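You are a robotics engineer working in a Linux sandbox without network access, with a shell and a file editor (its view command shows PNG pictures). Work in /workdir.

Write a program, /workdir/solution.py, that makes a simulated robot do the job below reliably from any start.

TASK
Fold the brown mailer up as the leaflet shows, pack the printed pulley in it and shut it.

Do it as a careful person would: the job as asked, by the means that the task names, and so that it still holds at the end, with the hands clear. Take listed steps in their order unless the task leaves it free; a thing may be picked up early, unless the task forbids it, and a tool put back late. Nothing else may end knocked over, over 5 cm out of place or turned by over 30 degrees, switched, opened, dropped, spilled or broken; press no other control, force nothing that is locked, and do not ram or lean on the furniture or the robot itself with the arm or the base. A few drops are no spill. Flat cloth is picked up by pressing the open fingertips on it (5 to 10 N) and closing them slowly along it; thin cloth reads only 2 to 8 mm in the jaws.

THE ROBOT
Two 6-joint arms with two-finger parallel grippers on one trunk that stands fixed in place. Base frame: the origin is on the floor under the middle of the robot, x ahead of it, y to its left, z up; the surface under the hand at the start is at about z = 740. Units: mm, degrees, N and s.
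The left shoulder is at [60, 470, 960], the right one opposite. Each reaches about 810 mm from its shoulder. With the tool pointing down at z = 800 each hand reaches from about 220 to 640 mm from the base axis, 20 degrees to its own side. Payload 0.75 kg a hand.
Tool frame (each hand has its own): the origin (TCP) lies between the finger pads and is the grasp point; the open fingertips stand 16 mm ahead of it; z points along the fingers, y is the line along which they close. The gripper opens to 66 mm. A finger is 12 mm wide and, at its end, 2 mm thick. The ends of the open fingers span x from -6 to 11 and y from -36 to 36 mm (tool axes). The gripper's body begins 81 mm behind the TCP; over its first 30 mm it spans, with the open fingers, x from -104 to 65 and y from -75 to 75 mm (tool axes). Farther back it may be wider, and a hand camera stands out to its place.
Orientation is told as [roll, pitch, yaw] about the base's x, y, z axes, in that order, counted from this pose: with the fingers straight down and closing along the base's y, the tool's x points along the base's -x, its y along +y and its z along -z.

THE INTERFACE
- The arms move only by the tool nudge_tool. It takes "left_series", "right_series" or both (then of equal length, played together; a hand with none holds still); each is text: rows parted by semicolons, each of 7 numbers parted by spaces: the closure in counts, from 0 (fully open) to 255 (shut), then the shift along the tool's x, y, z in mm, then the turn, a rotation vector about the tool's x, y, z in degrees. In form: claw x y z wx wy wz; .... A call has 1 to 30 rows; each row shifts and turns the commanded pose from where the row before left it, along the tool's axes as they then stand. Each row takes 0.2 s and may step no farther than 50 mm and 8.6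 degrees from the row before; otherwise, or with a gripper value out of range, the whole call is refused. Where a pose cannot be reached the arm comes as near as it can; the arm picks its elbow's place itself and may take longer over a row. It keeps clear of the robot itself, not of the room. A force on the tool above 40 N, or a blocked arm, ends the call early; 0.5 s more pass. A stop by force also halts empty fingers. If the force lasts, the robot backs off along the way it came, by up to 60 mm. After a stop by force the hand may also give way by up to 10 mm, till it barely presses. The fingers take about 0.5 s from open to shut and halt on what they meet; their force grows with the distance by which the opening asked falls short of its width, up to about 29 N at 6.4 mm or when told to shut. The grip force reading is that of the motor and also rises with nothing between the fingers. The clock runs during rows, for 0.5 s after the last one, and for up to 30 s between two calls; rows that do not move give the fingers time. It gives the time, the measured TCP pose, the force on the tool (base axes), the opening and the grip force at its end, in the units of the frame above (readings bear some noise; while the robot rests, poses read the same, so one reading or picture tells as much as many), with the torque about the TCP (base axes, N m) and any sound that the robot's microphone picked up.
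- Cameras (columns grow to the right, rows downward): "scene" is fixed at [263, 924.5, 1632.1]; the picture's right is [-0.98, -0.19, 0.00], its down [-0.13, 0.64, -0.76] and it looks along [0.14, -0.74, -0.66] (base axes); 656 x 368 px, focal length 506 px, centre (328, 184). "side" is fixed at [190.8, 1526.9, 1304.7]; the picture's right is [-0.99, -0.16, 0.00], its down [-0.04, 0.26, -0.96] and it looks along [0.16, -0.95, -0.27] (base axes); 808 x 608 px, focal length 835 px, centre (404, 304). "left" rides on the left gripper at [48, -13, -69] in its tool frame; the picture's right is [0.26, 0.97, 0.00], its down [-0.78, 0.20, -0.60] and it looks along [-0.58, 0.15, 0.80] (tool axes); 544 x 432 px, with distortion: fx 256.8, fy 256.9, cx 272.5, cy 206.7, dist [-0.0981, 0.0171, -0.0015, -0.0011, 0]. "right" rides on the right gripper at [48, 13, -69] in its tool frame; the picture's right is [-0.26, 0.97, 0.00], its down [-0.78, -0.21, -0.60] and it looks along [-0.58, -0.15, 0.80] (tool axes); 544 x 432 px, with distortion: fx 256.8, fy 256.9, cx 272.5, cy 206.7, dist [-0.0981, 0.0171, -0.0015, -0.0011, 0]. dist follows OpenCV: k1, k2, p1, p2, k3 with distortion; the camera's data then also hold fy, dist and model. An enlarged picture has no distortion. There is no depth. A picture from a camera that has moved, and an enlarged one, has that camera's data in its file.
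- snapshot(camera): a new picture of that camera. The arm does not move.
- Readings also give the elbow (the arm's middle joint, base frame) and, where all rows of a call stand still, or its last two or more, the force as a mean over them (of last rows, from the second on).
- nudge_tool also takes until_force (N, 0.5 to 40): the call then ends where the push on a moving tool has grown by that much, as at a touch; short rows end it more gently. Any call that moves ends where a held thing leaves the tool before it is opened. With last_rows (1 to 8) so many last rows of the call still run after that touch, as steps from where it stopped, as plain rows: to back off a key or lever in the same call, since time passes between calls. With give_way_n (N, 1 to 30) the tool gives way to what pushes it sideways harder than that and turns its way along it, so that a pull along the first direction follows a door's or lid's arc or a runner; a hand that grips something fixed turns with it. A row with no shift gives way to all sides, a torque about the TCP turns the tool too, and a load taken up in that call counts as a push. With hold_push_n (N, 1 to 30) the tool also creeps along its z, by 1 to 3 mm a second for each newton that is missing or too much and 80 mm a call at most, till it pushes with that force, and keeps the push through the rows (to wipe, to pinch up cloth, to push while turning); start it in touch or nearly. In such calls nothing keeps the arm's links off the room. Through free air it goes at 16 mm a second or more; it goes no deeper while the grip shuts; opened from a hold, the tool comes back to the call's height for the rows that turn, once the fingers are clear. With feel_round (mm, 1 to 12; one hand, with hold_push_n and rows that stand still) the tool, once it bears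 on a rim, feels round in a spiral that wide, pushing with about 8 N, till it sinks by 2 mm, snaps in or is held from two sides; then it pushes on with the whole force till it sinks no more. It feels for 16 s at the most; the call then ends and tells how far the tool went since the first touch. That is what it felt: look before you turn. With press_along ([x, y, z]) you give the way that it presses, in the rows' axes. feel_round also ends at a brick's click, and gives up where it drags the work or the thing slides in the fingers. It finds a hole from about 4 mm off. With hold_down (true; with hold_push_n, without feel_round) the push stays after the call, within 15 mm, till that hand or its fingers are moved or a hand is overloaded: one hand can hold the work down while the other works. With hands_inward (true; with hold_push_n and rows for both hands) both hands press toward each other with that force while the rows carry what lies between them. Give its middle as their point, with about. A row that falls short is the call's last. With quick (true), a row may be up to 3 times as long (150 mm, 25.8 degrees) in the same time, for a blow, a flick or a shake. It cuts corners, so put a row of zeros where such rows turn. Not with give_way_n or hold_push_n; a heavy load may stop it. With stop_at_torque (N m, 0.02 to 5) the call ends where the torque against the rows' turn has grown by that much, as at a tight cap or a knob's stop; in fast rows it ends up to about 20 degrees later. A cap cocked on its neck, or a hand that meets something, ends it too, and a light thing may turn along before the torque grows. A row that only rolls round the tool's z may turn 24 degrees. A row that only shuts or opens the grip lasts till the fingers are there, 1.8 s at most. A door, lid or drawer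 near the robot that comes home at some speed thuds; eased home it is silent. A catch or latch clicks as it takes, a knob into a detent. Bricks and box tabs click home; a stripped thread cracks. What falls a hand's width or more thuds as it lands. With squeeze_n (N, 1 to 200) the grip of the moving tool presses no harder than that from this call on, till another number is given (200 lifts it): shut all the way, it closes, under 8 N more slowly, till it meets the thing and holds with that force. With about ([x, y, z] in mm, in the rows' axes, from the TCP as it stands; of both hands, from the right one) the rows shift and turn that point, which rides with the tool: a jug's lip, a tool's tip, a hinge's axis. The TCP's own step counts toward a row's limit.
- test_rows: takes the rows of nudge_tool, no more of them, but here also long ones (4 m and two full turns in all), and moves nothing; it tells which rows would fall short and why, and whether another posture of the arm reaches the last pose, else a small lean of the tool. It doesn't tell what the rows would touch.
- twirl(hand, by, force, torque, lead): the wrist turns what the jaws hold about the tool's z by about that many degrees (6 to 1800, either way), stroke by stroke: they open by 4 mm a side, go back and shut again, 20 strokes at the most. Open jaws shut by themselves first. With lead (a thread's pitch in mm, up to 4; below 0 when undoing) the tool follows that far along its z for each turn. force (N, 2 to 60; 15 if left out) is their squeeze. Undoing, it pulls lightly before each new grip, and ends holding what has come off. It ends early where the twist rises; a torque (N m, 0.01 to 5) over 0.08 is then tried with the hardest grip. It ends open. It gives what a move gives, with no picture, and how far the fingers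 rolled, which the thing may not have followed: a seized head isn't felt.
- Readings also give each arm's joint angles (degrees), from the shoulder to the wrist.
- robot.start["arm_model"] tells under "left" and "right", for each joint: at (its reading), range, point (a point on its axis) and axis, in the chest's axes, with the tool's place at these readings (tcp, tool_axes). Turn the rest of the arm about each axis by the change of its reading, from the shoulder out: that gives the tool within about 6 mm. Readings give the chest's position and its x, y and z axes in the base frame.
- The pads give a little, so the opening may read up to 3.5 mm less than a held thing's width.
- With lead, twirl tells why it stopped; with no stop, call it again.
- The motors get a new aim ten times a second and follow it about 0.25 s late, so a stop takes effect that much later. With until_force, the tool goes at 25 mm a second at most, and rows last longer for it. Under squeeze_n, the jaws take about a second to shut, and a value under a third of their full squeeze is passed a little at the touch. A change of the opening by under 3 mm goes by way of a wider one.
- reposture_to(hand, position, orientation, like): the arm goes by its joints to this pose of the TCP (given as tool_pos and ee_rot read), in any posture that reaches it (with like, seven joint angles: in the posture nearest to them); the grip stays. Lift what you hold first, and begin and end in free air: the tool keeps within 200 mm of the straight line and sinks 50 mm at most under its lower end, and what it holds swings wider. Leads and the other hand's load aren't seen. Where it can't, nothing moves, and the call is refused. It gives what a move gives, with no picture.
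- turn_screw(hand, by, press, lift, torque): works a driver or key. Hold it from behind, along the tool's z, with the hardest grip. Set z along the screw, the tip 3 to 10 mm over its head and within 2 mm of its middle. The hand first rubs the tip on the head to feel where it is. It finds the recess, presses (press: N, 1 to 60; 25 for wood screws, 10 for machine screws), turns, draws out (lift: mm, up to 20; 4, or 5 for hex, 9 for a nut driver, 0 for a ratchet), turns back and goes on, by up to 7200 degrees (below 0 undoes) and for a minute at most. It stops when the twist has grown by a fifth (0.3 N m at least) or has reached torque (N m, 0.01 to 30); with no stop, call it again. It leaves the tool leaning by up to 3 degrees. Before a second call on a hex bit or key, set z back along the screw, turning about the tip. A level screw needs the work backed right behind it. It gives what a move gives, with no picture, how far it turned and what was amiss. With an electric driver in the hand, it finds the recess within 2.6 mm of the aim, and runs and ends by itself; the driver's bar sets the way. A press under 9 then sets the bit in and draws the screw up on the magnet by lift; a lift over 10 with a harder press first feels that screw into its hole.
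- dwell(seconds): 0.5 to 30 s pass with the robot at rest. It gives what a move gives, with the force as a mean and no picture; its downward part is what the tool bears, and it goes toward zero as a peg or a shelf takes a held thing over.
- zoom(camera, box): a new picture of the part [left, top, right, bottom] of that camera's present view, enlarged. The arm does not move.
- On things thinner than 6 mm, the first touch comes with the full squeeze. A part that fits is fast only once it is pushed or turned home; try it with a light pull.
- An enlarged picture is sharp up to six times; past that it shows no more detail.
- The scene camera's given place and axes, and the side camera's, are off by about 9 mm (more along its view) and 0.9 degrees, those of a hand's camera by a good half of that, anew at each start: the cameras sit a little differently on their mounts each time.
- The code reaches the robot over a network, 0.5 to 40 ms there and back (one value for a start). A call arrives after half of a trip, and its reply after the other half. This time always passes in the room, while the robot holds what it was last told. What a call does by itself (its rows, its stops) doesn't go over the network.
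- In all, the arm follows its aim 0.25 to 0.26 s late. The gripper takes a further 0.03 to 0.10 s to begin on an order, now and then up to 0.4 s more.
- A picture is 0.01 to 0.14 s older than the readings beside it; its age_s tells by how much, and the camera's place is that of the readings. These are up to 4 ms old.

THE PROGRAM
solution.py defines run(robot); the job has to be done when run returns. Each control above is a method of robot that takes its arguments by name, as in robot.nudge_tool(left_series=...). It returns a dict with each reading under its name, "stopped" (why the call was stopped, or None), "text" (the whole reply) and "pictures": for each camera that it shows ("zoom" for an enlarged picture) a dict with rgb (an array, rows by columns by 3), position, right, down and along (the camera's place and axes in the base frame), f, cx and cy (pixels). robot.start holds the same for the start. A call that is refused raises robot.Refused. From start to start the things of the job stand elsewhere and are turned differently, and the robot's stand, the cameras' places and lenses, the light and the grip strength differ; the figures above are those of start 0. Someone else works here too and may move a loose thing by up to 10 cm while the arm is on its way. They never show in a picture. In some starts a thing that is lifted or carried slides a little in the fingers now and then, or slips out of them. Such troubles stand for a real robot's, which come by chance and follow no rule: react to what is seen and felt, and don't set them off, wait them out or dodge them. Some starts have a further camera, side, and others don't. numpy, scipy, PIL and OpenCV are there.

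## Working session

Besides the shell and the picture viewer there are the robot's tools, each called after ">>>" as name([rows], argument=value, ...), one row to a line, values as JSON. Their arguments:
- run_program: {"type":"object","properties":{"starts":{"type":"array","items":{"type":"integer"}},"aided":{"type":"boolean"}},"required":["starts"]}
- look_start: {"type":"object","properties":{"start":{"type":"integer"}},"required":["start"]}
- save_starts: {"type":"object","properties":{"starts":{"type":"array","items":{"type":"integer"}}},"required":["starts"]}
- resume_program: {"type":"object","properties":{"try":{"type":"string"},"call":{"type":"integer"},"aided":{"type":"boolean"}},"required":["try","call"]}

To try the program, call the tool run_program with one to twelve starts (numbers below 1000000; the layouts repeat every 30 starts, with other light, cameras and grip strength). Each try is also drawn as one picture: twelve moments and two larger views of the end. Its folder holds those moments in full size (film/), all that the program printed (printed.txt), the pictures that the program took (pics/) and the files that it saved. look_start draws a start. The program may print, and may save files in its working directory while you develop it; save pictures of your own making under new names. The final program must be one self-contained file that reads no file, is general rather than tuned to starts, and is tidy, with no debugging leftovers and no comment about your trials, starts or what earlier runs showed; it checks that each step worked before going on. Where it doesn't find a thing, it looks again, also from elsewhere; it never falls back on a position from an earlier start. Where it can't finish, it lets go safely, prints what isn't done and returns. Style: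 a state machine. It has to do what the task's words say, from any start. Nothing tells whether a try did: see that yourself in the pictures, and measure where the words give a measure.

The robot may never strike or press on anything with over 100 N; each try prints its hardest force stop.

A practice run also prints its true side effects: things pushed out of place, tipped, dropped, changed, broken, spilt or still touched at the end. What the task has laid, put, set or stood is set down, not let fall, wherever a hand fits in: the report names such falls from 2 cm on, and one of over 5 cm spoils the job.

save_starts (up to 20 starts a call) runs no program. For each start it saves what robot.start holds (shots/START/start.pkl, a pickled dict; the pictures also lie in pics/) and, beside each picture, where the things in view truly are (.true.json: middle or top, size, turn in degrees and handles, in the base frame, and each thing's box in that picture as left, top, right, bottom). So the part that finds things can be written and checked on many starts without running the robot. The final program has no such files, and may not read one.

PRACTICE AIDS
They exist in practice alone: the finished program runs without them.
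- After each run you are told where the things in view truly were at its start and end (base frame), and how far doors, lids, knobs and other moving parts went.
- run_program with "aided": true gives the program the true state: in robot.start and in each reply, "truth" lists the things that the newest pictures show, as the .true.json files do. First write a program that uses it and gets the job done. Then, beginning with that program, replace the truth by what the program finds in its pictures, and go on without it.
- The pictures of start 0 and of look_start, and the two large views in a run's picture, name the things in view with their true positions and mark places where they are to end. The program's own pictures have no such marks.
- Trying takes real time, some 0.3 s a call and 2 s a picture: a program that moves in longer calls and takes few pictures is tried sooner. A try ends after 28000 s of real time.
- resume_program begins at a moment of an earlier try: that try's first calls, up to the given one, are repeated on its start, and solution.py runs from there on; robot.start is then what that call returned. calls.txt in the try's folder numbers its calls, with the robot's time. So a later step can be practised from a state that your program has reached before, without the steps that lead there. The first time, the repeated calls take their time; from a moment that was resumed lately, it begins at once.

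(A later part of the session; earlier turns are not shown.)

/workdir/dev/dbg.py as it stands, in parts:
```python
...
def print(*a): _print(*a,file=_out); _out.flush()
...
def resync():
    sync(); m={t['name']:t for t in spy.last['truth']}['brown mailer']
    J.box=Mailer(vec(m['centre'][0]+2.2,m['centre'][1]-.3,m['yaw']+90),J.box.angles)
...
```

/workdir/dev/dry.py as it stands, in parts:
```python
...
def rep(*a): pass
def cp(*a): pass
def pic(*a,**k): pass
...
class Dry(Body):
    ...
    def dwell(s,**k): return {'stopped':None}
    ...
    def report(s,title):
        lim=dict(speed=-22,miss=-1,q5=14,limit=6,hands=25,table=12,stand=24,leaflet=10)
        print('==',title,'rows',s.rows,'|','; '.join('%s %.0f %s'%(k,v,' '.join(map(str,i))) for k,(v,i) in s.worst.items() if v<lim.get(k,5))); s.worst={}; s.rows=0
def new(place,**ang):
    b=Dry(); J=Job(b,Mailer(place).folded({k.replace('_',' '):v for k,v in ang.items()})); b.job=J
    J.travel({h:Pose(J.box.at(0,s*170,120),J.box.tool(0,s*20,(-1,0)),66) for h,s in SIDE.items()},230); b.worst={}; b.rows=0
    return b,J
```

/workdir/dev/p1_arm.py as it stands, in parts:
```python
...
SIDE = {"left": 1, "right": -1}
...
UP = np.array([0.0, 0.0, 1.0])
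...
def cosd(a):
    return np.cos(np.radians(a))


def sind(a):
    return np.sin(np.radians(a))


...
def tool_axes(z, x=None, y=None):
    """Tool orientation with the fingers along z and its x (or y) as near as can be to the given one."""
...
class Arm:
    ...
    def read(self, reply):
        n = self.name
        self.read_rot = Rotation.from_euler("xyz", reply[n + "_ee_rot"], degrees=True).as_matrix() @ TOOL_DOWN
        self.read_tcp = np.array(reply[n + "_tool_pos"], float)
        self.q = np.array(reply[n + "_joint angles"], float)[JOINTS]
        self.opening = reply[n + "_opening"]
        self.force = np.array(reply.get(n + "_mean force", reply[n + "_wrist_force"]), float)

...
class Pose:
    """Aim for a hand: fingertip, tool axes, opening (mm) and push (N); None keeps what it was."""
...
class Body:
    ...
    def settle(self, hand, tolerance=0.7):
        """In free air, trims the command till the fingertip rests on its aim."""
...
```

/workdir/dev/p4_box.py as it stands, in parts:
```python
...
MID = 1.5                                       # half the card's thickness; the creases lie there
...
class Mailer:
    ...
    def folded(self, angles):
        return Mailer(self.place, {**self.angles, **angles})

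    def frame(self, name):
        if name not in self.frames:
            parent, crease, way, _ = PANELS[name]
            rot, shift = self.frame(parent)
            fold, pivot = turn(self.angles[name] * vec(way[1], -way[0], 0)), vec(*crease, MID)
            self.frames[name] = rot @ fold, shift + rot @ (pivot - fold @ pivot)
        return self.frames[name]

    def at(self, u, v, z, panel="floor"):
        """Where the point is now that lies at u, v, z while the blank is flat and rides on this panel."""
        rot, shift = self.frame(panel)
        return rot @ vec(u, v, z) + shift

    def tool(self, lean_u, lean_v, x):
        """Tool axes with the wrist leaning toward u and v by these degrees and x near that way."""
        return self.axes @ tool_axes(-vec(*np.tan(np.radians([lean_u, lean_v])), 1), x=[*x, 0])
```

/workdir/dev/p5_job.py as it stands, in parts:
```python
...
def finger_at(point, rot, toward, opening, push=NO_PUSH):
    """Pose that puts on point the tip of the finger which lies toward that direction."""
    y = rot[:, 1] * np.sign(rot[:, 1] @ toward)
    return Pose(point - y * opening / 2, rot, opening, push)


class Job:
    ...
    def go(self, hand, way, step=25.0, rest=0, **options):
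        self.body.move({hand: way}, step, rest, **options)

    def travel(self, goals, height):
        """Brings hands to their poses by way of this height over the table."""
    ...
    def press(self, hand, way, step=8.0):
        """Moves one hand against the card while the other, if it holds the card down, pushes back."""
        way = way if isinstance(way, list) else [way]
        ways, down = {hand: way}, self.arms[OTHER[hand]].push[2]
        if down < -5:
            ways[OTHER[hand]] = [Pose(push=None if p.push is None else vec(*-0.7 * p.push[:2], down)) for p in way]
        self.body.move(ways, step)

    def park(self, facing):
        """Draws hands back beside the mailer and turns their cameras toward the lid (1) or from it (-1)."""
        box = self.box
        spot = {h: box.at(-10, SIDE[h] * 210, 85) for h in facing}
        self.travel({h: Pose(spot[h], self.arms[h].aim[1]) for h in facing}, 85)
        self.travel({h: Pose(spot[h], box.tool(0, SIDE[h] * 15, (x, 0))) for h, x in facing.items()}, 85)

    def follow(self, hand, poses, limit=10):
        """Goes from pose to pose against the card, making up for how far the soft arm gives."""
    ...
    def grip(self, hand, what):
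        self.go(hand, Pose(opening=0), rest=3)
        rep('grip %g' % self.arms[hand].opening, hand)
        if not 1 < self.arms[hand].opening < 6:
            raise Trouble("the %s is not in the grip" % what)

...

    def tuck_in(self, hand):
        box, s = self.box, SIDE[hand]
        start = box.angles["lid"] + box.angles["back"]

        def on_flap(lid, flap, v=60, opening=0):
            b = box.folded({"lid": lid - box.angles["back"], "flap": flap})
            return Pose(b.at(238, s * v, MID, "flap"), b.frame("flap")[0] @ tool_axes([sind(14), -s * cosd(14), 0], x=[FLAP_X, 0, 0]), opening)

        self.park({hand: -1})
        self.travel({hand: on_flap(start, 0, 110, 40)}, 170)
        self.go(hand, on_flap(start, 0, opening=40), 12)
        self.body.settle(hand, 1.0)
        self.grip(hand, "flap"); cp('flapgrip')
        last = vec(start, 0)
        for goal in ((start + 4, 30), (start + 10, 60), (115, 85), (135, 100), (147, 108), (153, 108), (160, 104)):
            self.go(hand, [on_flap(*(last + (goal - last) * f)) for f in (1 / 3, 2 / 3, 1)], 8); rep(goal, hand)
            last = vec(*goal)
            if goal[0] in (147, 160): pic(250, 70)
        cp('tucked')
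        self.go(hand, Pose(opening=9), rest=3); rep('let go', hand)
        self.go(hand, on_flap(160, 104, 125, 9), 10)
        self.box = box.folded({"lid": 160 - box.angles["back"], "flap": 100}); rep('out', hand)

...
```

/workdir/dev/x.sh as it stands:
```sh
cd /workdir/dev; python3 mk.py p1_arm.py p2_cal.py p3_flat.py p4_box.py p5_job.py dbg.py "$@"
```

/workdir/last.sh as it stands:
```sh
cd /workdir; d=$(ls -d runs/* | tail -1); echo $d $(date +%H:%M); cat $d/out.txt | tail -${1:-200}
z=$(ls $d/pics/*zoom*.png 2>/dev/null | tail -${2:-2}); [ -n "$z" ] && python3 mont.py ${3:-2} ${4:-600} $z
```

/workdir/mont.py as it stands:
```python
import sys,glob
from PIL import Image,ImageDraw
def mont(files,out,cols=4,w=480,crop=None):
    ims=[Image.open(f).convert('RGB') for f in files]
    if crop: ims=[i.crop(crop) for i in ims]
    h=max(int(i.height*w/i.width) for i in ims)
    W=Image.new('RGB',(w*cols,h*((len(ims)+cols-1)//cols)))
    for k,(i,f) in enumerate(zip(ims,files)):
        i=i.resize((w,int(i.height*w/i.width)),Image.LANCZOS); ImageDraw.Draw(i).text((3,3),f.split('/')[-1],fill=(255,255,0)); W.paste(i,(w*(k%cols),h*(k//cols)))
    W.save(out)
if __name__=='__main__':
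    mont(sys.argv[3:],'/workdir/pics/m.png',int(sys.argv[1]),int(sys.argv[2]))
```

```bash
cd /workdir/dev; cat dbg.py dry.py t2.py e.py mk.py; cat p2_cal.py p3_flat.py
```

```text
import pickle, base64, time
np.set_printoptions(suppress=True,linewidth=200,formatter={'float_kind':lambda x:'%.0f'%x if abs(x)>3 else '%.1f'%x})
AB={'front wall':'F','back wall':'B','lid':'lid','tuck flap':'flap','left front ear':'lfe','right front ear':'rfe','left back ear':'lbe','right back ear':'rbe','left outer wall':'lo','left wall top':'lt','left inner wall':'li','right outer wall':'ro','right wall top':'rt','right inner wall':'ri','left lid wing':'lw','right lid wing':'rw'}
_out=open('out.txt','w')
_print=print; QUIET=False
def print(*a): _print(*a,file=_out); _out.flush()
SHOWN={}
def angles_of(T):
    A={k:T['brown mailer '+k]['now'] for k in AB if 'brown mailer '+k in T}; m=T.get('brown mailer')
    for wall,e in (('front',-1),('back',1)):
        for sd in ('left','right'):
            t=T.get('brown mailer %s %s ear'%(sd,wall))
            if t and m and wall+' wall' not in A:
                d=turn([0,0,-m['yaw']-90])@np.array(t['axis'])*e*SIDE[sd]; A[wall+' wall']=np.degrees(np.arctan2(d[2],e*d[0]))
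    return A
class Spy:
    def __init__(s,robot,n=0): s._r=robot; s.start=robot.start; s.Refused=robot.Refused; s.n=n; s.log=[]; s.last=robot.start
    def __getattr__(s,name):
        def f(**k):
            r=getattr(s._r,name)(**k); s.n+=1; s.last=r; s.log.append((s.n,name,k,dict(r)))
            for key in r:
                if 'sound' in key or 'hear' in key or 'short' in key or 'reach' in key: print('  #',s.n,key,r[key])
            for l in r['text'].split('\n'):
                if any(w in l for w in ('click','thud')): print('  #',s.n,l[:200])
            return r
        return f
    def truth(s):
        T={t['name']:t for t in s.last.get('truth',[])}; m=T.get('brown mailer')
        o='' if not m else 'box %d,%d,%d t%d '%(*m['centre'][:2],m['yaw']+90,m['tilt'])
        if o==SHOWN.get('o'): o=''
        else: SHOWN['o']=o
        A=angles_of(T)
        return o+' '.join('%s=%.0f'%(AB[k],a) for k,a in A.items() if abs(a-SHOWN.get(k,0))>1.5 and not SHOWN.update({k:a}))
        return o+' '.join('%s=%g'%(a,T['brown mailer '+k]['now']) for k,a in AB.items() if 'brown mailer '+k in T and abs(T['brown mailer '+k]['now'])>0.4)
    def zoom_at(s,cam,p,size):
        c=s.cams[cam]; d=np.array(p)-c['position']; z=d@c['along']
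        x=c['cx']+c['f']*(d@c['right'])/z; y=c['cy']+c['f']*(d@c['down'])/z; H,W=c['shape'][:2]
        h=min(H/2,c['f']*size/z/2); w=h*W/H; x=np.clip(x,w,W-w); y=np.clip(y,h,H-h)
        return s.zoom(camera=cam,box=[int(x-w),int(y-h),int(x+w),int(y+h)])
def checkpoint(name,body,**extra):
    spy=body.robot
    pickle.dump(dict(n=spy.n,cams=spy.cams,arms={h:a.__dict__ for h,a in body.arms.items()},**extra),open('cp_%s.pkl'%name,'wb')); print('CHECKPOINT',name,spy.n)
def begin(robot):
    S=pickle.loads(base64.b64decode(STATE)) if 'STATE' in globals() else None
    spy=Spy(robot,S['n'] if S else 0)
    if S is None:
        spy.cams={k:{**{a:b for a,b in c.items() if a!='rgb'},'shape':c['rgb'].shape} for k,c in robot.start['pictures'].items()}
        return Body(spy),spy,None
    body=Body.__new__(Body); body.robot=spy; body.reply=robot.start; body.arms={}; spy.cams=S['cams']
    for h,d in S['arms'].items(): a=Arm.__new__(Arm); a.__dict__.update(d); body.arms[h]=a
    return body,spy,S
def finish(spy): pickle.dump(spy.log,open('log.pkl','wb'))
def setup(robot):
    global body,spy,S,L,R,J
    body,spy,S=begin(robot); L,R=body.arms['left'],body.arms['right']
    J=Job(body,Mailer(S['place'],S.get('angles')) if S else None)
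def loc(p): return J.box.axes.T@(p-J.box.at(0,0,0))
def rep(t='',h=None):
    if str(t).startswith('f[') and QUIET: return
    print(t,'#%d'%spy.n,*['%s %s lag %s'%(k[0].upper(),loc(a.pose[0]),J.box.axes.T@(a.aim[0]-a.pose[0])) for k,a in body.arms.items() if h in(None,k)],spy.truth())
def cp(name): checkpoint(name,body,place=J.box.place,angles=J.box.angles)
def sync():
    T={t['name']:t for t in spy.last.get('truth',[])}
    J.box=J.box.folded({k.replace(' wall top',' top').replace(' wall','').replace('lid wing','wing').replace('tuck ',''):a for k,a in angles_of(T).items()})
def pic(size=330,z=50,cams=('scene','side')):
    for c in cams: spy.zoom_at(c,J.box.at(0,0,z),size)
def run(robot):
    setup(robot)
    try: exp()
    except Exception:
        import traceback; print(traceback.format_exc()[-330:]); rep('fail'); pic()
    finally: cp("end"); finish(spy)
def cal():
    m={t['name']:t for t in spy.start['truth']}['brown mailer']
    J.box=Mailer(calibrate(body,vec(*m['centre'][:2],m['yaw']+90))); cp('cal')
def flat_look():
    b=J.box
    J.travel({h:Pose(b.at(0,s*110,100),b.tool(0,s*20,(-1,0)),66) for h,s in SIDE.items()},30)
    M=[(v,match_outline(v,b.place)) for v in [snap(body,h) for h in HANDS]]
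    def res(x):
        pb,Rb=place_of(x); return np.concatenate([((v.project(P@Rb.T+pb)-hit)*nn).sum(1) for v,(P,hit,nn) in M])
    J.box=Mailer(least_squares(res,b.place).x); print('place',J.box.place)
def resync():
    sync(); m={t['name']:t for t in spy.last['truth']}['brown mailer']
    J.box=Mailer(vec(m['centre'][0]+2.2,m['centre'][1]-.3,m['yaw']+90),J.box.angles)
def fine(t,h):
    T={t['name']:t for t in spy.last.get('truth',[])}; a=body.arms[h]
    print(t,'#%d'%spy.n,loc(a.pose[0]),'o',a.opening,'Fz %.0f'%a.force[2],[T.get('brown mailer %s %s'%(h,k),{}).get('now') for k in('outer wall','wall top','inner wall')],T.get('brown mailer',{}).get('centre'))
import pickle,sys,inspect
from scipy.spatial import cKDTree
for f in ('p1_arm','p2_cal','p4_box','p5_job'): exec(compile(open('/workdir/dev/%s.py'%f).read(),f,'exec'))
np.set_printoptions(suppress=True,linewidth=200,precision=0)
START=pickle.load(open('/workdir/shots/1/start.pkl','rb'))
def rep(*a): pass
def cp(*a): pass
def pic(*a,**k): pass
def fine(*a): pass
def sync(): pass
def boxpts(x,y,s,d=10):
    g=[np.linspace(a,b,max(2,int((b-a)/d)+1)) for a,b in (x,y,s)]; P=np.stack(np.meshgrid(*g,indexing='ij'),-1); m=np.ones(P.shape[:3],bool); m[1:-1,1:-1,1:-1]=False
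    P=P[m]; P[:,2]=15.5-P[:,2]; return P
PARTS={'rail':boxpts((-30,20),(-75,75),(97,125)),'cam':boxpts((20,65),(-22,22),(82,105)),'body':boxpts((-28,28),(-32,32),(97,225)),'mount':boxpts((-104,-20),(-25,25),(105,170))}
def fingers(o):
    P=[]
    for s in list(range(0,30,3))+list(range(30,98,8)):
        f=min(s/70,1)
        for x in np.linspace(-1-25*f,9+14*f,3 if s<20 else 5):
            for y in (7*f,2+29*f):
                for k in(-1,1): P.append((x,k*(o/2+y),15.5-s))
    return np.array(P)
def handpts(a):
    tip,R=a.pose; o=66*(1-a.claw/255); F=fingers(o); d={'tip':F[F[:,2]>5],'finger':F[F[:,2]<=5],**PARTS}
    d={k:(P-TIP)@R.T+tip for k,P in d.items()}
    pts=a.chain(a.q)[2]; ax=unit(pts[4]-pts[2]); e1=unit(cross(ax,UP)); e2=cross(ax,e1)
    d['arm']=np.array([pts[4]-ax*t+28*(e1*cosd(w)+e2*sind(w)) for t in range(-20,200,20) for w in range(0,360,45)])
    return np.vstack(list(d.values())),np.concatenate([[k]*len(P) for k,P in d.items()])
def panel_dist(box,name,P):
    R,t=box.frame(name); L=(P-t)@R; poly=np.array(PANELS[name][3],float); A=poly; B=np.roll(poly,-1,0); D=B-A
    w=L[:,None,:2]-A; f=np.clip((w*D).sum(2)/(D*D).sum(1),0,1); d=np.linalg.norm(w-f[...,None]*D,axis=2).min(1)
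    ins=(((A[:,1]>L[:,1:2])!=(B[:,1]>L[:,1:2]))&(w[...,0]<w[...,1]*D[:,0]/np.where(D[:,1]==0,1,D[:,1]))).sum(1)%2==1
    return np.hypot(np.where(ins,0,d),np.maximum(abs(L[:,2]-MID)-MID,0))
class Dry(Body):
    def __init__(s):
        s.start=START; super().__init__(s); s.queue={h:[] for h in HANDS}; s.worst={}; s.rows=0; s.calls=0; s.job=None; s.skip=()
        for h,a in s.arms.items():
            def wrap(a=a,f=a.row_to):
                def g(tip,rot,claw,push):
                    r=f(tip,rot,claw,push); s.queue[a.name].append((a.aim_q.copy(),tip,claw)); return r
                return g
            a.row_to=wrap()
    def take(s,r): s.reply=r
    def dwell(s,**k): return {'stopped':None}
    def note(s,key,val,info):
        if key not in s.worst or val<s.worst[key][0]: s.worst[key]=(val,info)
    def nudge_tool(s,**k):
        fr=[f for f in inspect.stack(0) if f.filename=='p5_job' and f.function not in('go',)]; where='%s:%d'%(fr[0].function,fr[0].lineno) if fr else '-'
        if fr and fr[0].function=='travel' and len(fr)>1: where='tr@%s:%d'%(fr[1].function,fr[1].lineno)
        s.calls+=1
        for i in range(max(map(len,s.queue.values()))):
            s.rows+=1
            for h,Q in s.queue.items():
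                if i<len(Q):
                    a=s.arms[h]; q,tip,a.claw=Q[i]; s.note('speed',-abs(q-a.q).max(),(h[0],where)); a.q=q; a.opening=max(2.2,66*(1-a.claw/255))
                    s.note('miss',-np.linalg.norm(a.pose[0]-tip),(h[0],where)); s.note('q5',abs(q[4]),(h[0],where))
                    m=np.minimum(q-a.limits[:,0],a.limits[:,1]-q); s.note('limit',m.min(),(h[0],int(m.argmin())+1,where))
            H={h:handpts(a) for h,a in s.arms.items()}
            d,j=cKDTree(H['left'][0]).query(H['right'][0]); i0=d.argmin(); s.note('hands',d[i0],(H['left'][1][j[i0]],H['right'][1][i0],where))
            for h,(P,N) in H.items():
                far=(N!='tip')&(N!='finger'); z=np.where(far,P[:,2]-740,99); s.note('table',z.min(),(h[0],N[z.argmin()],where))
                d=np.hypot(np.maximum(P[:,0]-180,0),np.maximum(abs(P[:,2]-803)-30,0)); s.note('stand',d.min(),(h[0],N[d.argmin()],where))
                d=np.where(abs(P[:,1])<260,(625+(P[:,2]-740)*.5-P[:,0])*.9,999); s.note('leaflet',d.min(),(h[0],N[d.argmin()],where))
                for n in PANELS:
                    if n in s.skip or abs(s.job.box.frame(n)[0][2,2])>.999 and s.job.box.frame(n)[1][2]<741: continue
                    d=panel_dist(s.job.box,n,P); s.note(h[0].upper()+'>'+n,d.min(),(N[d.argmin()],where))
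        s.queue={h:[] for h in HANDS}
        return {'stopped':None}
    def report(s,title):
        lim=dict(speed=-22,miss=-1,q5=14,limit=6,hands=25,table=12,stand=24,leaflet=10)
        print('==',title,'rows',s.rows,'|','; '.join('%s %.0f %s'%(k,v,' '.join(map(str,i))) for k,(v,i) in s.worst.items() if v<lim.get(k,5))); s.worst={}; s.rows=0
def new(place,**ang):
    b=Dry(); J=Job(b,Mailer(place).folded({k.replace('_',' '):v for k,v in ang.items()})); b.job=J
    J.travel({h:Pose(J.box.at(0,s*170,120),J.box.tool(0,s*20,(-1,0)),66) for h,s in SIDE.items()},230); b.worst={}; b.rows=0
    return b,J
from dry import *
import dry
for place in ((355,-15,-6),(387,1,-6)):
    b,J=new(place,front=88,back=86,lid=6,left_front_ear=88,right_front_ear=88,left_back_ear=88,right_back_ear=88); print(place)
    J.take_front('right')
    for h in ('left','right'):
        b.skip=(h+' front ear',h+' back ear','front')
        J.fold_side(h); b.report('side')
        if h=='left': J.leave_front('right'); J.park({'left':-1,'right':-1}); J.take_front('left')
    b.skip=('front','right wing'); J.leave_front('left'); J.fold_wing('right'); b.report('rw')
    b.skip=('front',); b.report('swap')
    b.skip=('front','left wing'); J.fold_wing('left'); b.report('lw')
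    b.skip=(); J.pack('left',vec(564,301,744)); b.report('pack')
    J.tuck_in('left'); b.report('tuck'); J.press_lid('left'); b.report('press')
def exp():
    global QUIET; QUIET=True
    J.roll_side('left'); resync(); assert J.box.angles['left outer']>85
    J.leave_front('right'); J.park({'left':-1,'right':-1}); J.take_front('left'); QUIET=True; J.fold_side('right'); QUIET=False; resync(); cp('sides'); assert J.box.angles['right outer']>85
    J.leave_front('left'); J.fold_wing('right'); resync()
    J.fold_wing('left'); resync(); cp('wings')
    J.pack('left',vec(564,301,744)); resync(); cp('packed')
    J.tuck_in('left'); resync(); J.press_lid('left'); pic(250)
import sys,base64,pickle
o=''
for f in sys.argv[1:]:
    if f.endswith('.pkl'):
        b=open(f,'rb').read(); o+='\nSTATE=%r\n'%base64.b64encode(b); print('resume at call',pickle.loads(b)['n'])
    else: o+=open('/workdir/dev/'+f).read()
open('/workdir/solution.py','w').write(o); compile(o,'s','exec')

# ---------------------------------------------------------------- cameras

class View:
    """A picture with its lens; pos and rot are the camera's place and axes."""

    def __init__(self, picture):
        self.rgb = picture["rgb"]
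        self.height, self.width = self.rgb.shape[:2]
        self.focal = vec(picture["f"], picture.get("fy", picture["f"]))
        self.centre = vec(picture["cx"], picture["cy"]) - 0.5
        self.dist = np.array(picture.get("dist", np.zeros(5)), float)
        self.pos = np.array(picture["position"], float)
        self.rot = nearest_rotation(np.column_stack([picture[k] for k in ("right", "down", "along")]))
        self.smooth = cv2.GaussianBlur(self.rgb.astype(np.float32), (0, 0), 0.7)
        self.hand = self.q = self.opening = None

    def project(self, points, pose=None):
        pos, rot = pose or (self.pos, self.rot)
        d = (points - pos) @ rot
        depth = np.maximum(d[..., 2], 1e-3)
        x, y = d[..., 0] / depth, d[..., 1] / depth
        k1, k2, p1, p2, k3 = self.dist
        r2 = np.minimum(x * x + y * y, 4)
        gain = 1 + r2 * (k1 + r2 * (k2 + r2 * k3))
        xs, ys = np.clip(x, -2, 2), np.clip(y, -2, 2)
        bent = np.stack([x * gain + 2 * p1 * xs * ys + p2 * (r2 + 2 * xs * xs),
                         y * gain + p1 * (r2 + 2 * ys * ys) + 2 * p2 * xs * ys], -1)
        return self.centre + self.focal * bent

    def inside(self, px, margin=4):
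        return ((px[..., 0] > margin) & (px[..., 0] < self.width - 1 - margin)
                & (px[..., 1] > margin) & (px[..., 1] < self.height - 1 - margin))

    def edge_normals(self, points, tangents, pose=None):
        px = self.project(points, pose)
        along = self.project(points + 0.3 * tangents, pose) - px
        normals = np.column_stack([along[:, 1], -along[:, 0]])
        return px, normals / (np.linalg.norm(normals, axis=1, keepdims=True) + 1e-9)


def sample(image, px, order=1):
    return map_coordinates(image, [px[..., 1], px[..., 0]], order=order, mode="nearest")


def find_steps(image, px, normals, reach, low, high):
    """Along each normal, where the picture (clipped to low..high) rises most, and by how much."""
    s = np.arange(-reach - 1, reach + 1.01, 0.5)
    profile = sample(image, px[:, None] + normals[:, None] * s[:, None])
    clipped = np.clip(profile, low, high)
    rise, slope, s = clipped[:, 4:] - clipped[:, :-4], profile[:, 4:] - profile[:, :-4], s[2:-2]
    best = ((rise + 0.1 * slope) * (1 - 0.4 * np.abs(s) / reach)).argmax(1)
    rows = np.arange(len(px))
    weight = np.maximum(slope - 0.5 * slope[rows, best][:, None], 0) * (np.abs(s - s[best][:, None]) < 2.6)
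    offset = (weight * s).sum(1) / (weight.sum(1) + 1e-9)
    return px + normals * offset[:, None], rise[rows, best]


# Edges of one finger that a hand camera sees against the background: ends (tool frame), samples.
FINGER_EDGES = (((8.9, 2.0, 15.5), (19.0, 24.0, -34.5), 14),
                ((-0.9, 0.0, 15.5), (8.9, 0.0, 15.5), 5),
                ((-19.0, 5.06, -34.5), (-0.9, 0.0, 15.5), 14))


def finger_edge_points(opening):
    points, tangents = [], []
    for side in (-1, 1):
        for a, b, count in FINGER_EDGES:
            a, b = np.array(a), np.array(b)
            p = a + (b - a) * ((np.arange(count) + 1.2) / (count + 1.4))[:, None]
            points.append((p + vec(0, opening / 2 - 0.08, 0)) * vec(1, side, 1))
            tangents.append(np.tile(unit(b - a) * vec(side, 1, side), (count, 1)))
    return np.vstack(points), np.vstack(tangents)


def fit_mount(nominal, views):
    """A hand camera's true place in the tool frame, from where it sees its own fingers."""
    x = np.zeros(6)

    def mount(x):
        return nominal[0] + x[:3], nominal[1] @ turn(x[3:])

    for reach in (45, 30, 20, 12, 6, 4, 3):
        seen = []
        for view in views:
            points, tangents = finger_edge_points(view.opening)
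            px, normals = view.edge_normals(points, tangents, mount(x))
            hits, rise = find_steps(view.smooth.max(2), px, normals, reach, 55, 110)
            ok = (rise > 15) & view.inside(px)
            seen.append((view, points[ok], hits[ok], normals[ok]))

        def misfit(x):
            return np.concatenate([((v.project(p, mount(x)) - h) * n).sum(1) for v, p, h, n in seen]
                                  + [x * vec(0.07, 0.07, 0.07, 0.6, 0.6, 0.6) * reach / 3])

        fit = least_squares(misfit, x, loss="cauchy", f_scale=reach / 6)
        x = fit.x
    return mount(x), int((np.abs(fit.fun[:-6]) < 0.5).sum()) / len(views)


CARD = 2.8
HALF=[(-97,0),(-98,4.5),(-101,8.3),(-107,10.3),(-107,85),(-105,85),(-103.5,112),(-90.5,136),(-62,136),(-58.3,132),(-56.5,87),(-55.5,88),(-55.5,141.3),(-51,141.3),(-50.5,148),(-48.5,200),(48.5,200),(50.5,148),(51,141.3),(55.5,141.3),(55.5,88),(56.5,87),(58.3,132),(62,136),(90.5,136),(103.5,112),(105,85),(107,85),(107,77.3),(110,77.3),(114.8,91),(123,101),(134,110),(155,121.5),(191,121.5),(205,77.3),(212,77.3),(212,72.5),(238,72.3),(247,70),(254,64.5),(258,58),(259,50),(259,0)]
OUTLINE=np.array(HALF+[(u,-v) for u,v in HALF[-2:0:-1]],float)
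def outline_samples():
    P=[];T=[]
    slots=[np.array([(u0,v0),(u0+22.5,v0),(u0+22.5,v0+5.2),(u0,v0+5.2)]) for u0 in(-40,17.5) for v0 in (78.8,-84)]
    for poly in [OUTLINE]:
      for a,b in zip(poly,np.roll(poly,-1,0)):
        l=np.linalg.norm(b-a); d=(b-a)/l
        if l<4: continue
        for t in np.linspace(2,l-2,max(1,int(l/4))):
            p=a+d*t
            if 53<abs(p[0])<60 and 80<abs(p[1])<134: continue
            if abs(p[1])>198 and 15<abs(p[0])<42: continue
            P.append([*p,CARD]);T.append([*d,0])
    return np.array(P),np.array(T)
EP,ET=outline_samples()
def place_of(b): return vec(b[0],b[1],TABLE_Z),turn([0,0,b[2]])
def match_outline(view,place,ranges=(40,25,15,8,4,3)):
    pb,Rb=place_of(place); pos,R=Rb.T@(view.pos-pb),Rb.T@view.rot
    B=view.smooth[...,2]-view.smooth[...,0]
    dark=cv2.dilate(cv2.morphologyEx((view.smooth.max(2)<75).astype(np.uint8),cv2.MORPH_OPEN,np.ones((7,7))),np.ones((9,9)))
    for rg in ranges:
        px,n=view.edge_normals(EP,ET,(pos,R)); hit,rise=find_steps(np.minimum(B,0),px,n,rg,-255,0)
        ok=view.inside(px)&(rise>12)&(sample(dark,hit,0)==0)&(((EP-pos)@R)[:,2]>20)
        def res(x): return ((view.project(EP[ok],(pos+x[:3],turn(x[3:])@R))-hit[ok])*n[ok]).sum(1)
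        o=least_squares(lambda x:np.r_[res(x),x[:3]*.02*rg,x[3:]*.04*rg],np.zeros(6),loss='cauchy',f_scale=rg/6)
        r=res(o.x); pos=pos+o.x[:3]; R=turn(o.x[3:])@R
    g=np.abs(r)<1
    return EP[ok][g],hit[ok][g],n[ok][g]
def fit_errors(arms,matches,place):
    n=len(ERROR_SPREAD)
    def res(x):
        pb,Rb=place_of(x[-3:]); r=[x[:n]/ERROR_SPREAD*1.5,x[n:2*n]/ERROR_SPREAD*1.5]
        for v,(P,hit,nn) in matches:
            a=arms[v.hand]; tip,R=a.true_pose(v.q,x[:n] if v.hand=='left' else x[n:2*n])
            r.append(((v.project(P@Rb.T+pb,(tip+R@(a.mount[0]-TIP),R@a.mount[1]))-hit)*nn).sum(1)*.3)
        return np.concatenate(r)
    s=least_squares(res,np.r_[arms['left'].errors,arms['right'].errors,place],loss='soft_l1',x_scale=np.r_[ERROR_SPREAD,ERROR_SPREAD,1,1,1],max_nfev=12)
    arms['left'].errors,arms['right'].errors=s.x[:n],s.x[n:2*n]
    return s.x[-3:],np.sqrt(np.mean(s.fun[2*n:]**2))/.3
def snap(body,cam):
    v=View(body.robot.snapshot(camera=cam)['pictures'][cam])
    if cam in HANDS:
        a=body.arms[cam]; v.hand,v.q,v.opening=cam,a.q.copy(),a.opening
        if a.mount is not None:
            tip,R=a.pose; v.pos,v.rot=tip+R@(a.mount[0]-TIP),R@a.mount[1]
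    return v
def calibrate(body,place):
    for h in HANDS: body.reposture(h,[330,SIDE[h]*230,980])
    M=[]
    for k,(u,v,z,lean,fwd,yaw) in enumerate([(0,110,180,15,0,0),(60,100,110,35,15,50),(-20,110,70,10,-10,90),(0,70,60,45,0,70),(60,100,50,25,15,0),(-10,120,60,15,10,-50)]):
        pb,Rb=place_of(place)
        body.move({h:Pose(pb+vec(u,SIDE[h]*v,z),turn([-SIDE[h]*lean,0,0])@turn([0,-fwd,0])@turn([0,0,-SIDE[h]*yaw])@TOOL_DOWN,66) for h in HANDS},rest=1)
        for h in HANDS:
            a=body.arms[h]; v_=snap(body,h)
            if a.mount is None:
                a.mount,q=fit_mount((a.read_rot.T@(v_.pos-a.read_tcp),a.read_rot.T@v_.rot),[v_]); print('mount',a.mount[0],q)
                tip,R=a.pose; v_.pos,v_.rot=tip+R@(a.mount[0]-TIP),R@a.mount[1]
            M.append((v_,match_outline(v_,place))); print(h,len(M[-1][1][0]),'track',a.pose[0]-a.aim[0],a.q-a.aim_q)
        place,rms=fit_errors(body.arms,M,place); print(place,rms)
        for a in body.arms.values(): a.aim=a.true_pose(a.aim_q)
    for a in body.arms.values(): print(a.errors)
    return place
```

```bash
cd /workdir; sh last.sh 40 4 2 600; ls runs/039_start1 runs/039_start1/pics | head -50
```

```text
runs/039_start1 19:06
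90 #268 R [30 -75 131] lag [1.0 -2.0 -1.6] rw=89
120 #269 R [31 -58 130] lag [2.4 -2.5 -1.8] box 383,0,-5 t0 rw=119
140 #270 R [35 -49 130] lag [3 -2.8 -2.5] box 383,-1,-6 t0 lid=2 flap=-5 rw=138
155 #271 R [41 -46 128] lag [3.0 -1.2 -1.2] box 381,-1,-7 t0 flap=-11 rw=150
165 #272 R [48 -46 129] lag [1.3 -0.1 -1.6] box 380,-1,-7 t0 lid=-2 rw=158
right wing #279 L [-26 88 72] lag [-0.7 -2.7 2.5] R [-19 -149 165] lag [-1.0 -0.8 0.3] box 383,1,-6 t0 lid=2 flap=-1 rw=94
grip 2.2 #295 L [60 111 125] lag [2.0 -1.0 2.1] 
CHECKPOINT leftwinggrip 295
30 #296 L [46 106 126] lag [-0.5 -0.9 1.8] lw=29
60 #297 L [33 95 127] lag [0.0 -1.8 1.2] lw=59
90 #298 L [29 79 128] lag [-0.1 -2.0 0.6] box 382,1,-6 t0 lw=89
120 #299 L [30 63 127] lag [1.0 -2.1 0.6] box 382,1,-5 t1 ro=90 lw=119
140 #300 L [36 54 127] lag [0.2 -2.1 0.3] box 382,1,-6 t1 lid=4 flap=-9 lw=138
155 #301 L [42 51 127] lag [0.7 -4 -0.2] box 381,2,-5 t1 lid=2 flap=-14 lw=150
165 #302 L [48 51 126] lag [0.2 -6 1.3] box 381,1,-5 t0 lid=-1 flap=-12 lw=155
left wing #309 L [-19 151 163] lag [-0.5 -1.4 1.8] R [-25 -86 74] lag [-2.5 0.7 0.7] box 383,0,-6 t0 lid=2 flap=-1 lw=92
CHECKPOINT wings 309
pulley 46.8 #321 L [148 322 18] lag [-0.2 0.7 0.3] 
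over 46.8 #323 L [10 2.7 38] lag [0.3 -2.7 1.8] 
packed #328 L [-33 2.4 83] lag [1.2 -2.4 7] 
CHECKPOINT packed 328
grip 2 #336 L [64 60 183] lag [0.7 0.1 2.1] 
CHECKPOINT flapgrip 336
(91.2, 30) #337 L [42 59 182] lag [0.7 0.9 -0.3] box 405,-3,-6 t2 lid=16 flap=15 F=88
(97.2, 60) #338 L [20 59 167] lag [1.3 1.1 1.1] lid=20 flap=46 B=89
(115, 85) #339 L [-12 59 137] lag [1.7 1.1 2.4] box 461,-9,-7 t27 F=90 lid=37
(135, 100) #340 L [-33 61 102] lag [2.3 -0.6 5] box 522,-13,-6 t94 lid=13 flap=38
(147, 108) #341 L [-37 61 84] lag [1.1 -0.6 1.9] box 507,-12,-6 t113 
(153, 108) #344 L [-40 61 72] lag [1.0 -1.3 4] box 496,-11,-6 t121 F=-31
(160, 104) #345 L [-44 61 60] lag [1.5 -1.3 3] box 488,-10,-6 t124 F=-35
CHECKPOINT tucked 347
let go #348 L [-44 61 60] lag [1.8 -0.7 4] box 492,-35,-9 t116 flap=26 F=-26 B=-155
out #349 L [-43 126 62] lag [0.8 -1.0 1.6] box 484,-28,-17 t116 
f[-0.3 -0.4 -11] #351 L [-67 -1.9 29] lag [-9 1.9 -19] box 492,-36,-25 t169 B=84 lid=-93 flap=19
f[2.8 -3 -23] #352 L [-66 -4 29] lag [-13 4 -31] box 492,-38,-25 t169 
f[4 -4 -29] #353 L [-63 -10 28] lag [-18 10 -41] box 492,-44,-24 t169 rw=105
f[3 -2.7 -28] #354 L [-63 -14 27] lag [-19 14 -46] box 490,-48,-23 t171 lid=-89 rw=135
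f[2.7 -2.1 -27] #355 L [-63 -15 27] lag [-19 15 -46] 
shut #357 L [-84 -2.7 47] lag [0.7 2.7 1.9] box 490,-35,-25 t157 lid=-57 lw=100 rw=100
CHECKPOINT end 359
runs/039_start1:
calls.txt
cp_end.pkl
cp_flapgrip.pkl
cp_leftlow.pkl
cp_leftwinggrip.pkl
cp_packed.pkl
cp_rightlow.pkl
cp_rightup.pkl
cp_rightwinggrip.pkl
cp_sides.pkl
cp_tucked.pkl
cp_wings.pkl
film
film.png
log.pkl
out.txt
pics
printed.txt
solution.py

runs/039_start1/pics:
266_zoom.json
266_zoom.png
267_zoom.json
267_zoom.png
320_zoom.json
320_zoom.png
321_zoom.json
321_zoom.png
352_zoom.json
352_zoom.png
353_zoom.json
353_zoom.png
375_zoom.json
375_zoom.png
376_zoom.json
376_zoom.png
393_zoom.json
393_zoom.png
394_zoom.json
394_zoom.png
397_zoom.json
397_zoom.png
398_zoom.json
398_zoom.png
410_zoom.json
410_zoom.png
411_zoom.json
411_zoom.png
```

View /workdir/pics/leaflet.png

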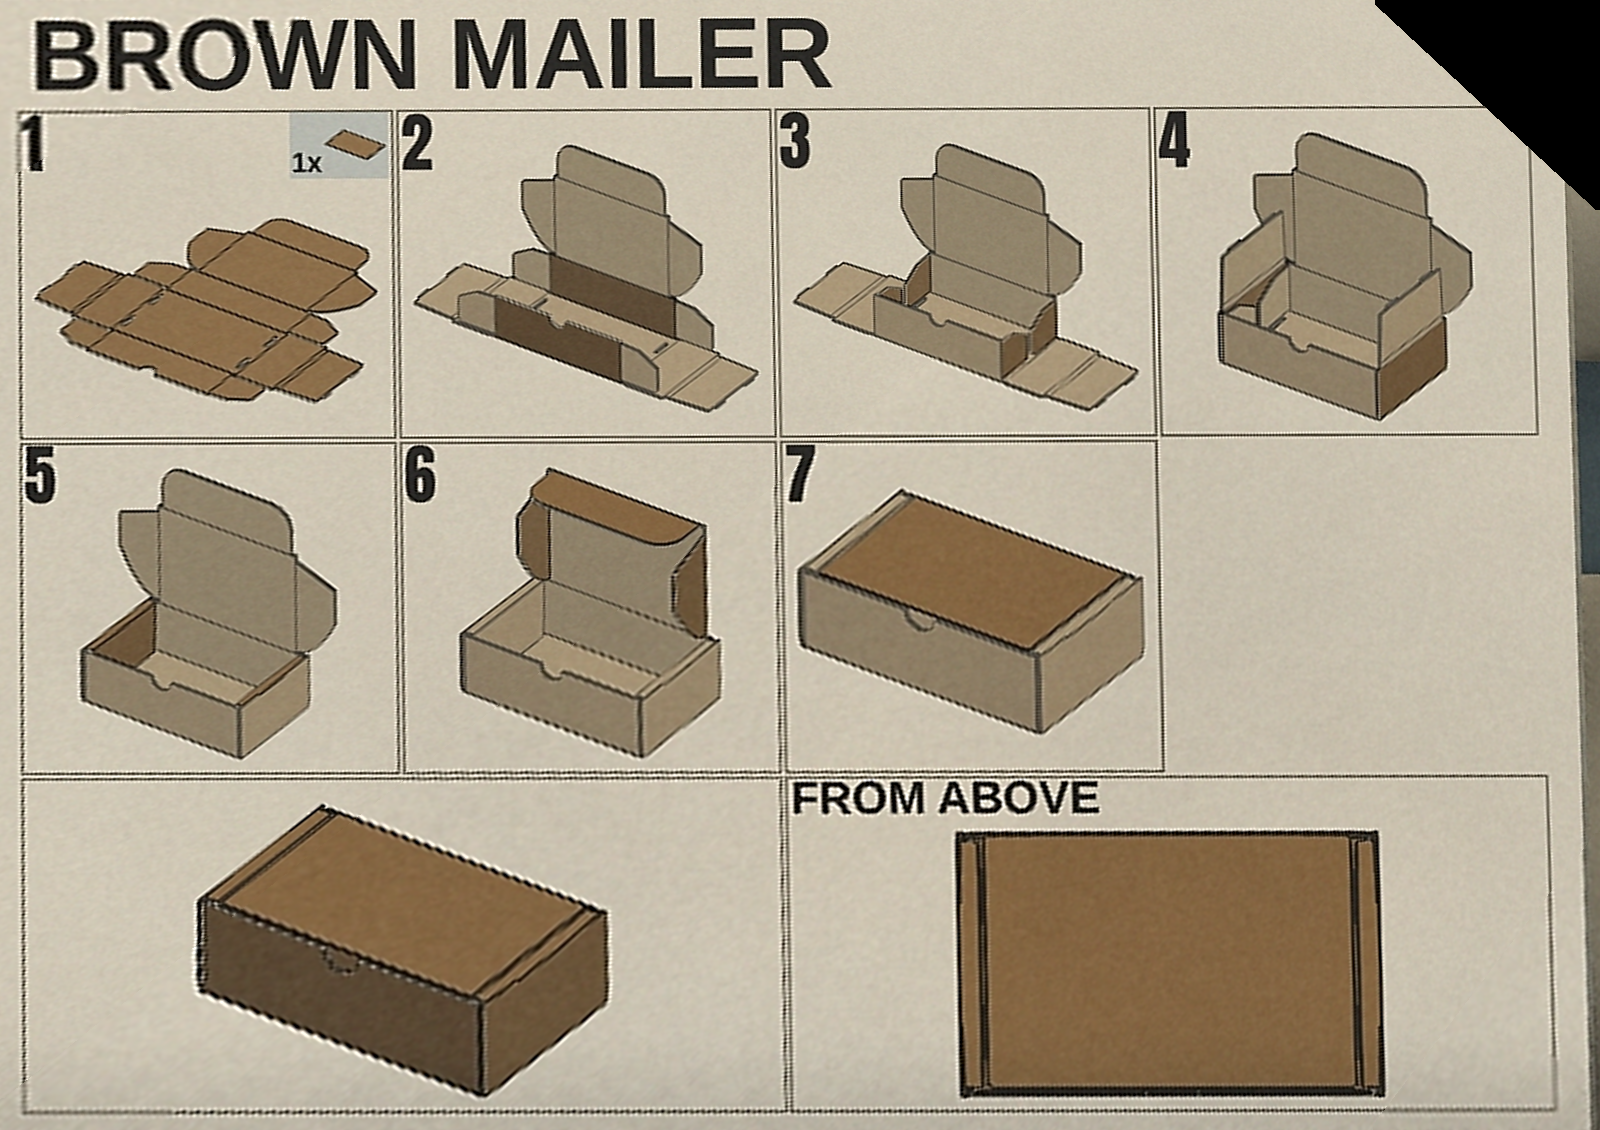

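```bash
cd /workdir/dev; python3 - <<'E'
s=open('p5_job.py').read()
s=s[:s.index("    def tuck_in")]+'''    def hold_rim(self, hand):
        """Presses the mailer to the table by the top of a side wall."""
        box, s = self.box, SIDE[hand]
        self.travel({hand: Pose(box.at(5, s * 84.5, 66), box.tool(0, s * 40, (-1, 0)), 0)}, 80)
        self.body.settle(hand)
        self.go(hand, [Pose(box.at(5, s * 84.5, 56)), Pose(push=-15 * UP)], 3); rep('rim', hand)

    def fold_flap(self, hand):
        box, s = self.box, SIDE[hand]

        def on_flap(angle, v=58, opening=0, play=0):
            b = box.folded({"flap": angle, "lid": box.angles["lid"] + min(angle / 6, 8)})
            rot = b.folded({"flap": angle + play}).frame("flap")[0]
            return Pose(b.at(236, s * v, MID, "flap"), rot @ tool_axes([-sind(6), -s * cosd(6), 0], x=[FLAP_X, 0, 0]), opening)

        self.travel({hand: on_flap(0, 110, 40)}, 170)
        self.go(hand, on_flap(0, opening=40), 12)
        self.body.settle(hand, 1.0)
        self.grip(hand, "flap")
        for a in (20, 40, 60, 80, 88):
            self.go(hand, [on_flap(a - 10, play=min(a - 10, 14)), on_flap(a, play=14)]); rep('%d o%g' % (a, self.arms[hand].opening), hand)
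        self.body.robot.dwell(seconds=5)
        self.go(hand, [on_flap(a) for a in (80, 65, 50)])
        self.go(hand, Pose(opening=24), rest=3)
        self.go(hand, on_flap(50, 125, 24))
        self.box = box.folded({"flap": 48}); rep('flap')

    def tuck_in(self, hand):
        box, s = self.box.folded({"back": 90}), SIDE[hand]
        rot, ahead = box.tool(-8, s * 12, (0, -s)), box.axes[:, 0]

        def on_flap(lid, flap, gap=1):
            return finger_at(box.folded({"lid": lid, "flap": flap}).at(240, -s * 20, -gap, "flap"), rot, -ahead, 60)

        def on_lid(lid, u, gap=0):
            return finger_at(box.folded({"lid": lid}).at(u, -s * 20, -gap, "lid"), rot, ahead, 60)

        lid, flap = self.box.angles["lid"] + self.box.angles["back"] - 90, self.box.angles["flap"]
        self.travel({hand: on_flap(lid, flap, 10)}, 215)
        self.body.settle(hand, 1.0); cp('overflap')
        self.follow(hand, [on_flap(*a) for a in ((lid, flap), (12, 62), (22, 80), (35, 97), (46, 108), (54, 112), (58, 113))], 8); rep('before'); pic(250, 70)
        self.follow(hand, [on_flap(*a) for a in ((63, 113), (68, 109), (73, 104))], 8); rep('in')
        self.press(hand, on_lid(75, 168), 5); rep('over', hand)
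        self.follow(hand, [on_lid(a, 168) for a in (80, 86, 91)], 8)
        self.go(hand, [on_lid(90, 168, 6), on_lid(90, 198, 8)], 8); rep('off', hand)
        self.go(hand, [on_lid(91, 198), Pose(push=-4 * UP)], 4); rep('pressed', hand)
        self.body.robot.dwell(seconds=20)
        self.go(hand, on_lid(90, 198, 40), 8); rep('shut')


FLAP_X = 1
'''
open('p5_job.py','w').write(s)
E
cat > t3.py <<'E'
from dry import *
import dry
for place in ((355,-15,-6),(387,1,-6)):
    b,J=new(place,front=88,back=86,lid=2,left_front_ear=88,right_front_ear=88,left_back_ear=88,right_back_ear=88,left_outer=90,left_top=90,left_inner=90,right_outer=90,right_top=90,right_inner=90,left_wing=92,right_wing=92); print(place)
    J.park({'left':-1,'right':-1}); b.report('park')
    J.hold_rim('right'); b.report('rim'); b.skip=('right top','right outer','right inner','right front ear','right back ear')
    J.fold_flap('left'); b.report('flap')
    J.tuck_in('left'); b.report('tuck')
E
python3 t3.py
cat > e.py <<'E'
def exp():
    J.park({'left':-1}); J.hold_rim('right'); J.fold_flap('left'); resync(); cp('flap')
    assert 30<J.box.angles['flap']<70
    J.tuck_in('left'); J.park({'left':-1,'right':-1}); spy.dwell(seconds=10); pic(250); rep('end')
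E
sh x.sh e.py ../runs/039_start1/cp_packed.pkl
```

```text
(355, -15, -6)
== park rows 9 | 
== rim rows 16 | R>right outer 1 tip hold_rim:335; R>right top 0 tip hold_rim:335; R>right inner 2 tip hold_rim:335
== flap rows 64 | L>flap 0 tip grip:111; L>left wing 4 finger fold_flap:350
== tuck rows 71 | L>front 3 tip press:36; L>flap 0 tip press:36
(387, 1, -6)
== park rows 9 | 
== rim rows 16 | R>right outer 1 tip hold_rim:335; R>right top 0 tip hold_rim:335; R>right inner 2 tip hold_rim:335
== flap rows 64 | L>flap 0 tip grip:111; L>left wing 4 finger fold_flap:350
== tuck rows 70 | L>front 3 tip press:36; L>flap 0 tip press:36
resume at call 328
```

>>> resume_program(try="039_start1", call=328, aided=true)

```text
start 1: the program ran to its end; ended at 713 s after 50 calls; force stops 0; side effects: none; picture: runs/040_start1/film.png
truly, at the start (base frame, mm): brown mailer middle [393.0, 18.0, 741.0], turned -96.0 degrees; printed pulley middle [562.0, 301.0, 756.0], turned 72.0 degrees; brown mailer inside top [397.0, 17.0, 743.0], turned -96.0 degrees; brown mailer right front ear middle [304.0, -83.0, 741.0], turned to -0.0 degrees (shut 90.0, open 0.0); brown mailer right outer wall middle [382.0, -97.0, 741.0], turned to -0.0 degrees (shut 90.0, open 0.0); brown mailer right wall top middle [379.0, -127.0, 741.0], turned to 0.0 degrees (shut 90.0, open 0.0); brown mailer right inner wall middle [376.0, -156.0, 741.0], turned to 0.0 degrees (shut 90.0, open 0.0); brown mailer front wall middle [313.0, 25.0, 741.0], turned to 0.0 degrees (shut 90.0, open 0.0); brown mailer right back ear middle [461.0, -98.0, 741.0], turned to 0.0 degrees (shut 90.0, open 0.0); brown mailer back wall middle [473.0, 10.0, 741.0], turned to -0.0 degrees (shut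 90.0, open 0.0); brown mailer left inner wall middle [410.0, 191.0, 741.0], turned to 0.0 degrees (shut 90.0, open 0.0); brown mailer left wall top middle [407.0, 162.0, 741.0], turned to 0.0 degrees (shut 90.0, open 0.0); brown mailer left front ear middle [325.0, 133.0, 741.0], turned to -0.0 degrees (shut 90.0, open 0.0); brown mailer left outer wall middle [404.0, 132.0, 741.0], turned to -0.0 degrees (shut 90.0, open 0.0); brown mailer right lid wing middle [543.0, -94.0, 741.0], turned to 0.0 degrees (shut 90.0, open 0.0); brown mailer lid middle [552.0, 2.0, 741.0], turned to -0.0 degrees (shut 90.0, open 0.0)
truly, at the end (base frame, mm): brown mailer middle [306.0, 8.0, 741.0], turned -95.0 degrees; printed pulley middle [329.0, 1.0, 755.0], turned -1.0 degrees; brown mailer inside top [310.0, 8.0, 743.0], turned -95.0 degrees; brown mailer lid middle [343.0, 5.0, 845.0], turned to 16.0 degrees (shut 90.0, open 0.0); brown mailer tuck flap middle [305.0, 8.0, 901.0], turned to 56.7 degrees (shut 90.0, open 0.0); brown mailer right lid wing middle [318.0, -69.0, 840.0], turned to 94.2 degrees (shut 90.0, open 0.0); brown mailer right back ear middle [328.0, -79.0, 766.0], turned to 89.5 degrees (shut 90.0, open 0.0); brown mailer right wall top middle [298.0, -77.0, 794.0], turned to 91.1 degrees (shut 90.0, open 0.0); brown mailer right outer wall middle [298.0, -80.0, 768.0], turned to 89.5 degrees (shut 90.0, open 0.0); brown mailer back wall middle [359.0, 4.0, 768.0], turned to 91.5 degrees (shut 90.0, open 0.0); brown mailer right inner wall middle [299.0, -73.0, 768.0], turned to 88.1 degrees (shut 90.0, open 0.0); brown mailer left lid wing middle [331.0, 83.0, 840.0], turned to 90.6 degrees (shut 90.0, open 0.0); brown mailer front wall middle [252.0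, 13.0, 768.0], turned to 89.6 degrees (shut 90.0, open 0.0); brown mailer left wall top middle [314.0, 93.0, 795.0], turned to 80.9 degrees (shut 90.0, open 0.0); brown mailer right front ear middle [268.0, -74.0, 767.0], turned to 89.5 degrees (shut 90.0, open 0.0); brown mailer left inner wall middle [313.0, 89.0, 770.0], turned to 98.3 degrees (shut 90.0, open 0.0)
truly, parts that move: brown mailer right front ear turns from 90 (shut) to 0 (open) degrees: -0 at the start, -0 to 90.1 on the way, 89.5 at the end; brown mailer right outer wall turns from 90 (shut) to 0 (open) degrees: -0 at the start, -0 to 90.5 on the way, 89.5 at the end; brown mailer right wall top turns from 90 (shut) to 0 (open) degrees: 0 at the start, 0 to 97.8 on the way, 91.1 at the end; brown mailer right inner wall turns from 90 (shut) to 0 (open) degrees: 0 at the start, 0 to 110.2 on the way, 88.1 at the end; brown mailer front wall turns from 90 (shut) to 0 (open) degrees: 0 at the start, 0 to 91.4 on the way, 89.6 at the end; brown mailer right back ear turns from 90 (shut) to 0 (open) degrees: 0 at the start, 0 to 90.1 on the way, 89.5 at the end; brown mailer back wall turns from 90 (shut) to 0 (open) degrees: -0 at the start, -0 to 91.5 on the way, 91.5 at the end; brown mailer left inner wall turns from 90 (shut) to 0 (open) degrees: 0 at the start, 0 to 110.2 on the way, 98.3 at the end
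```

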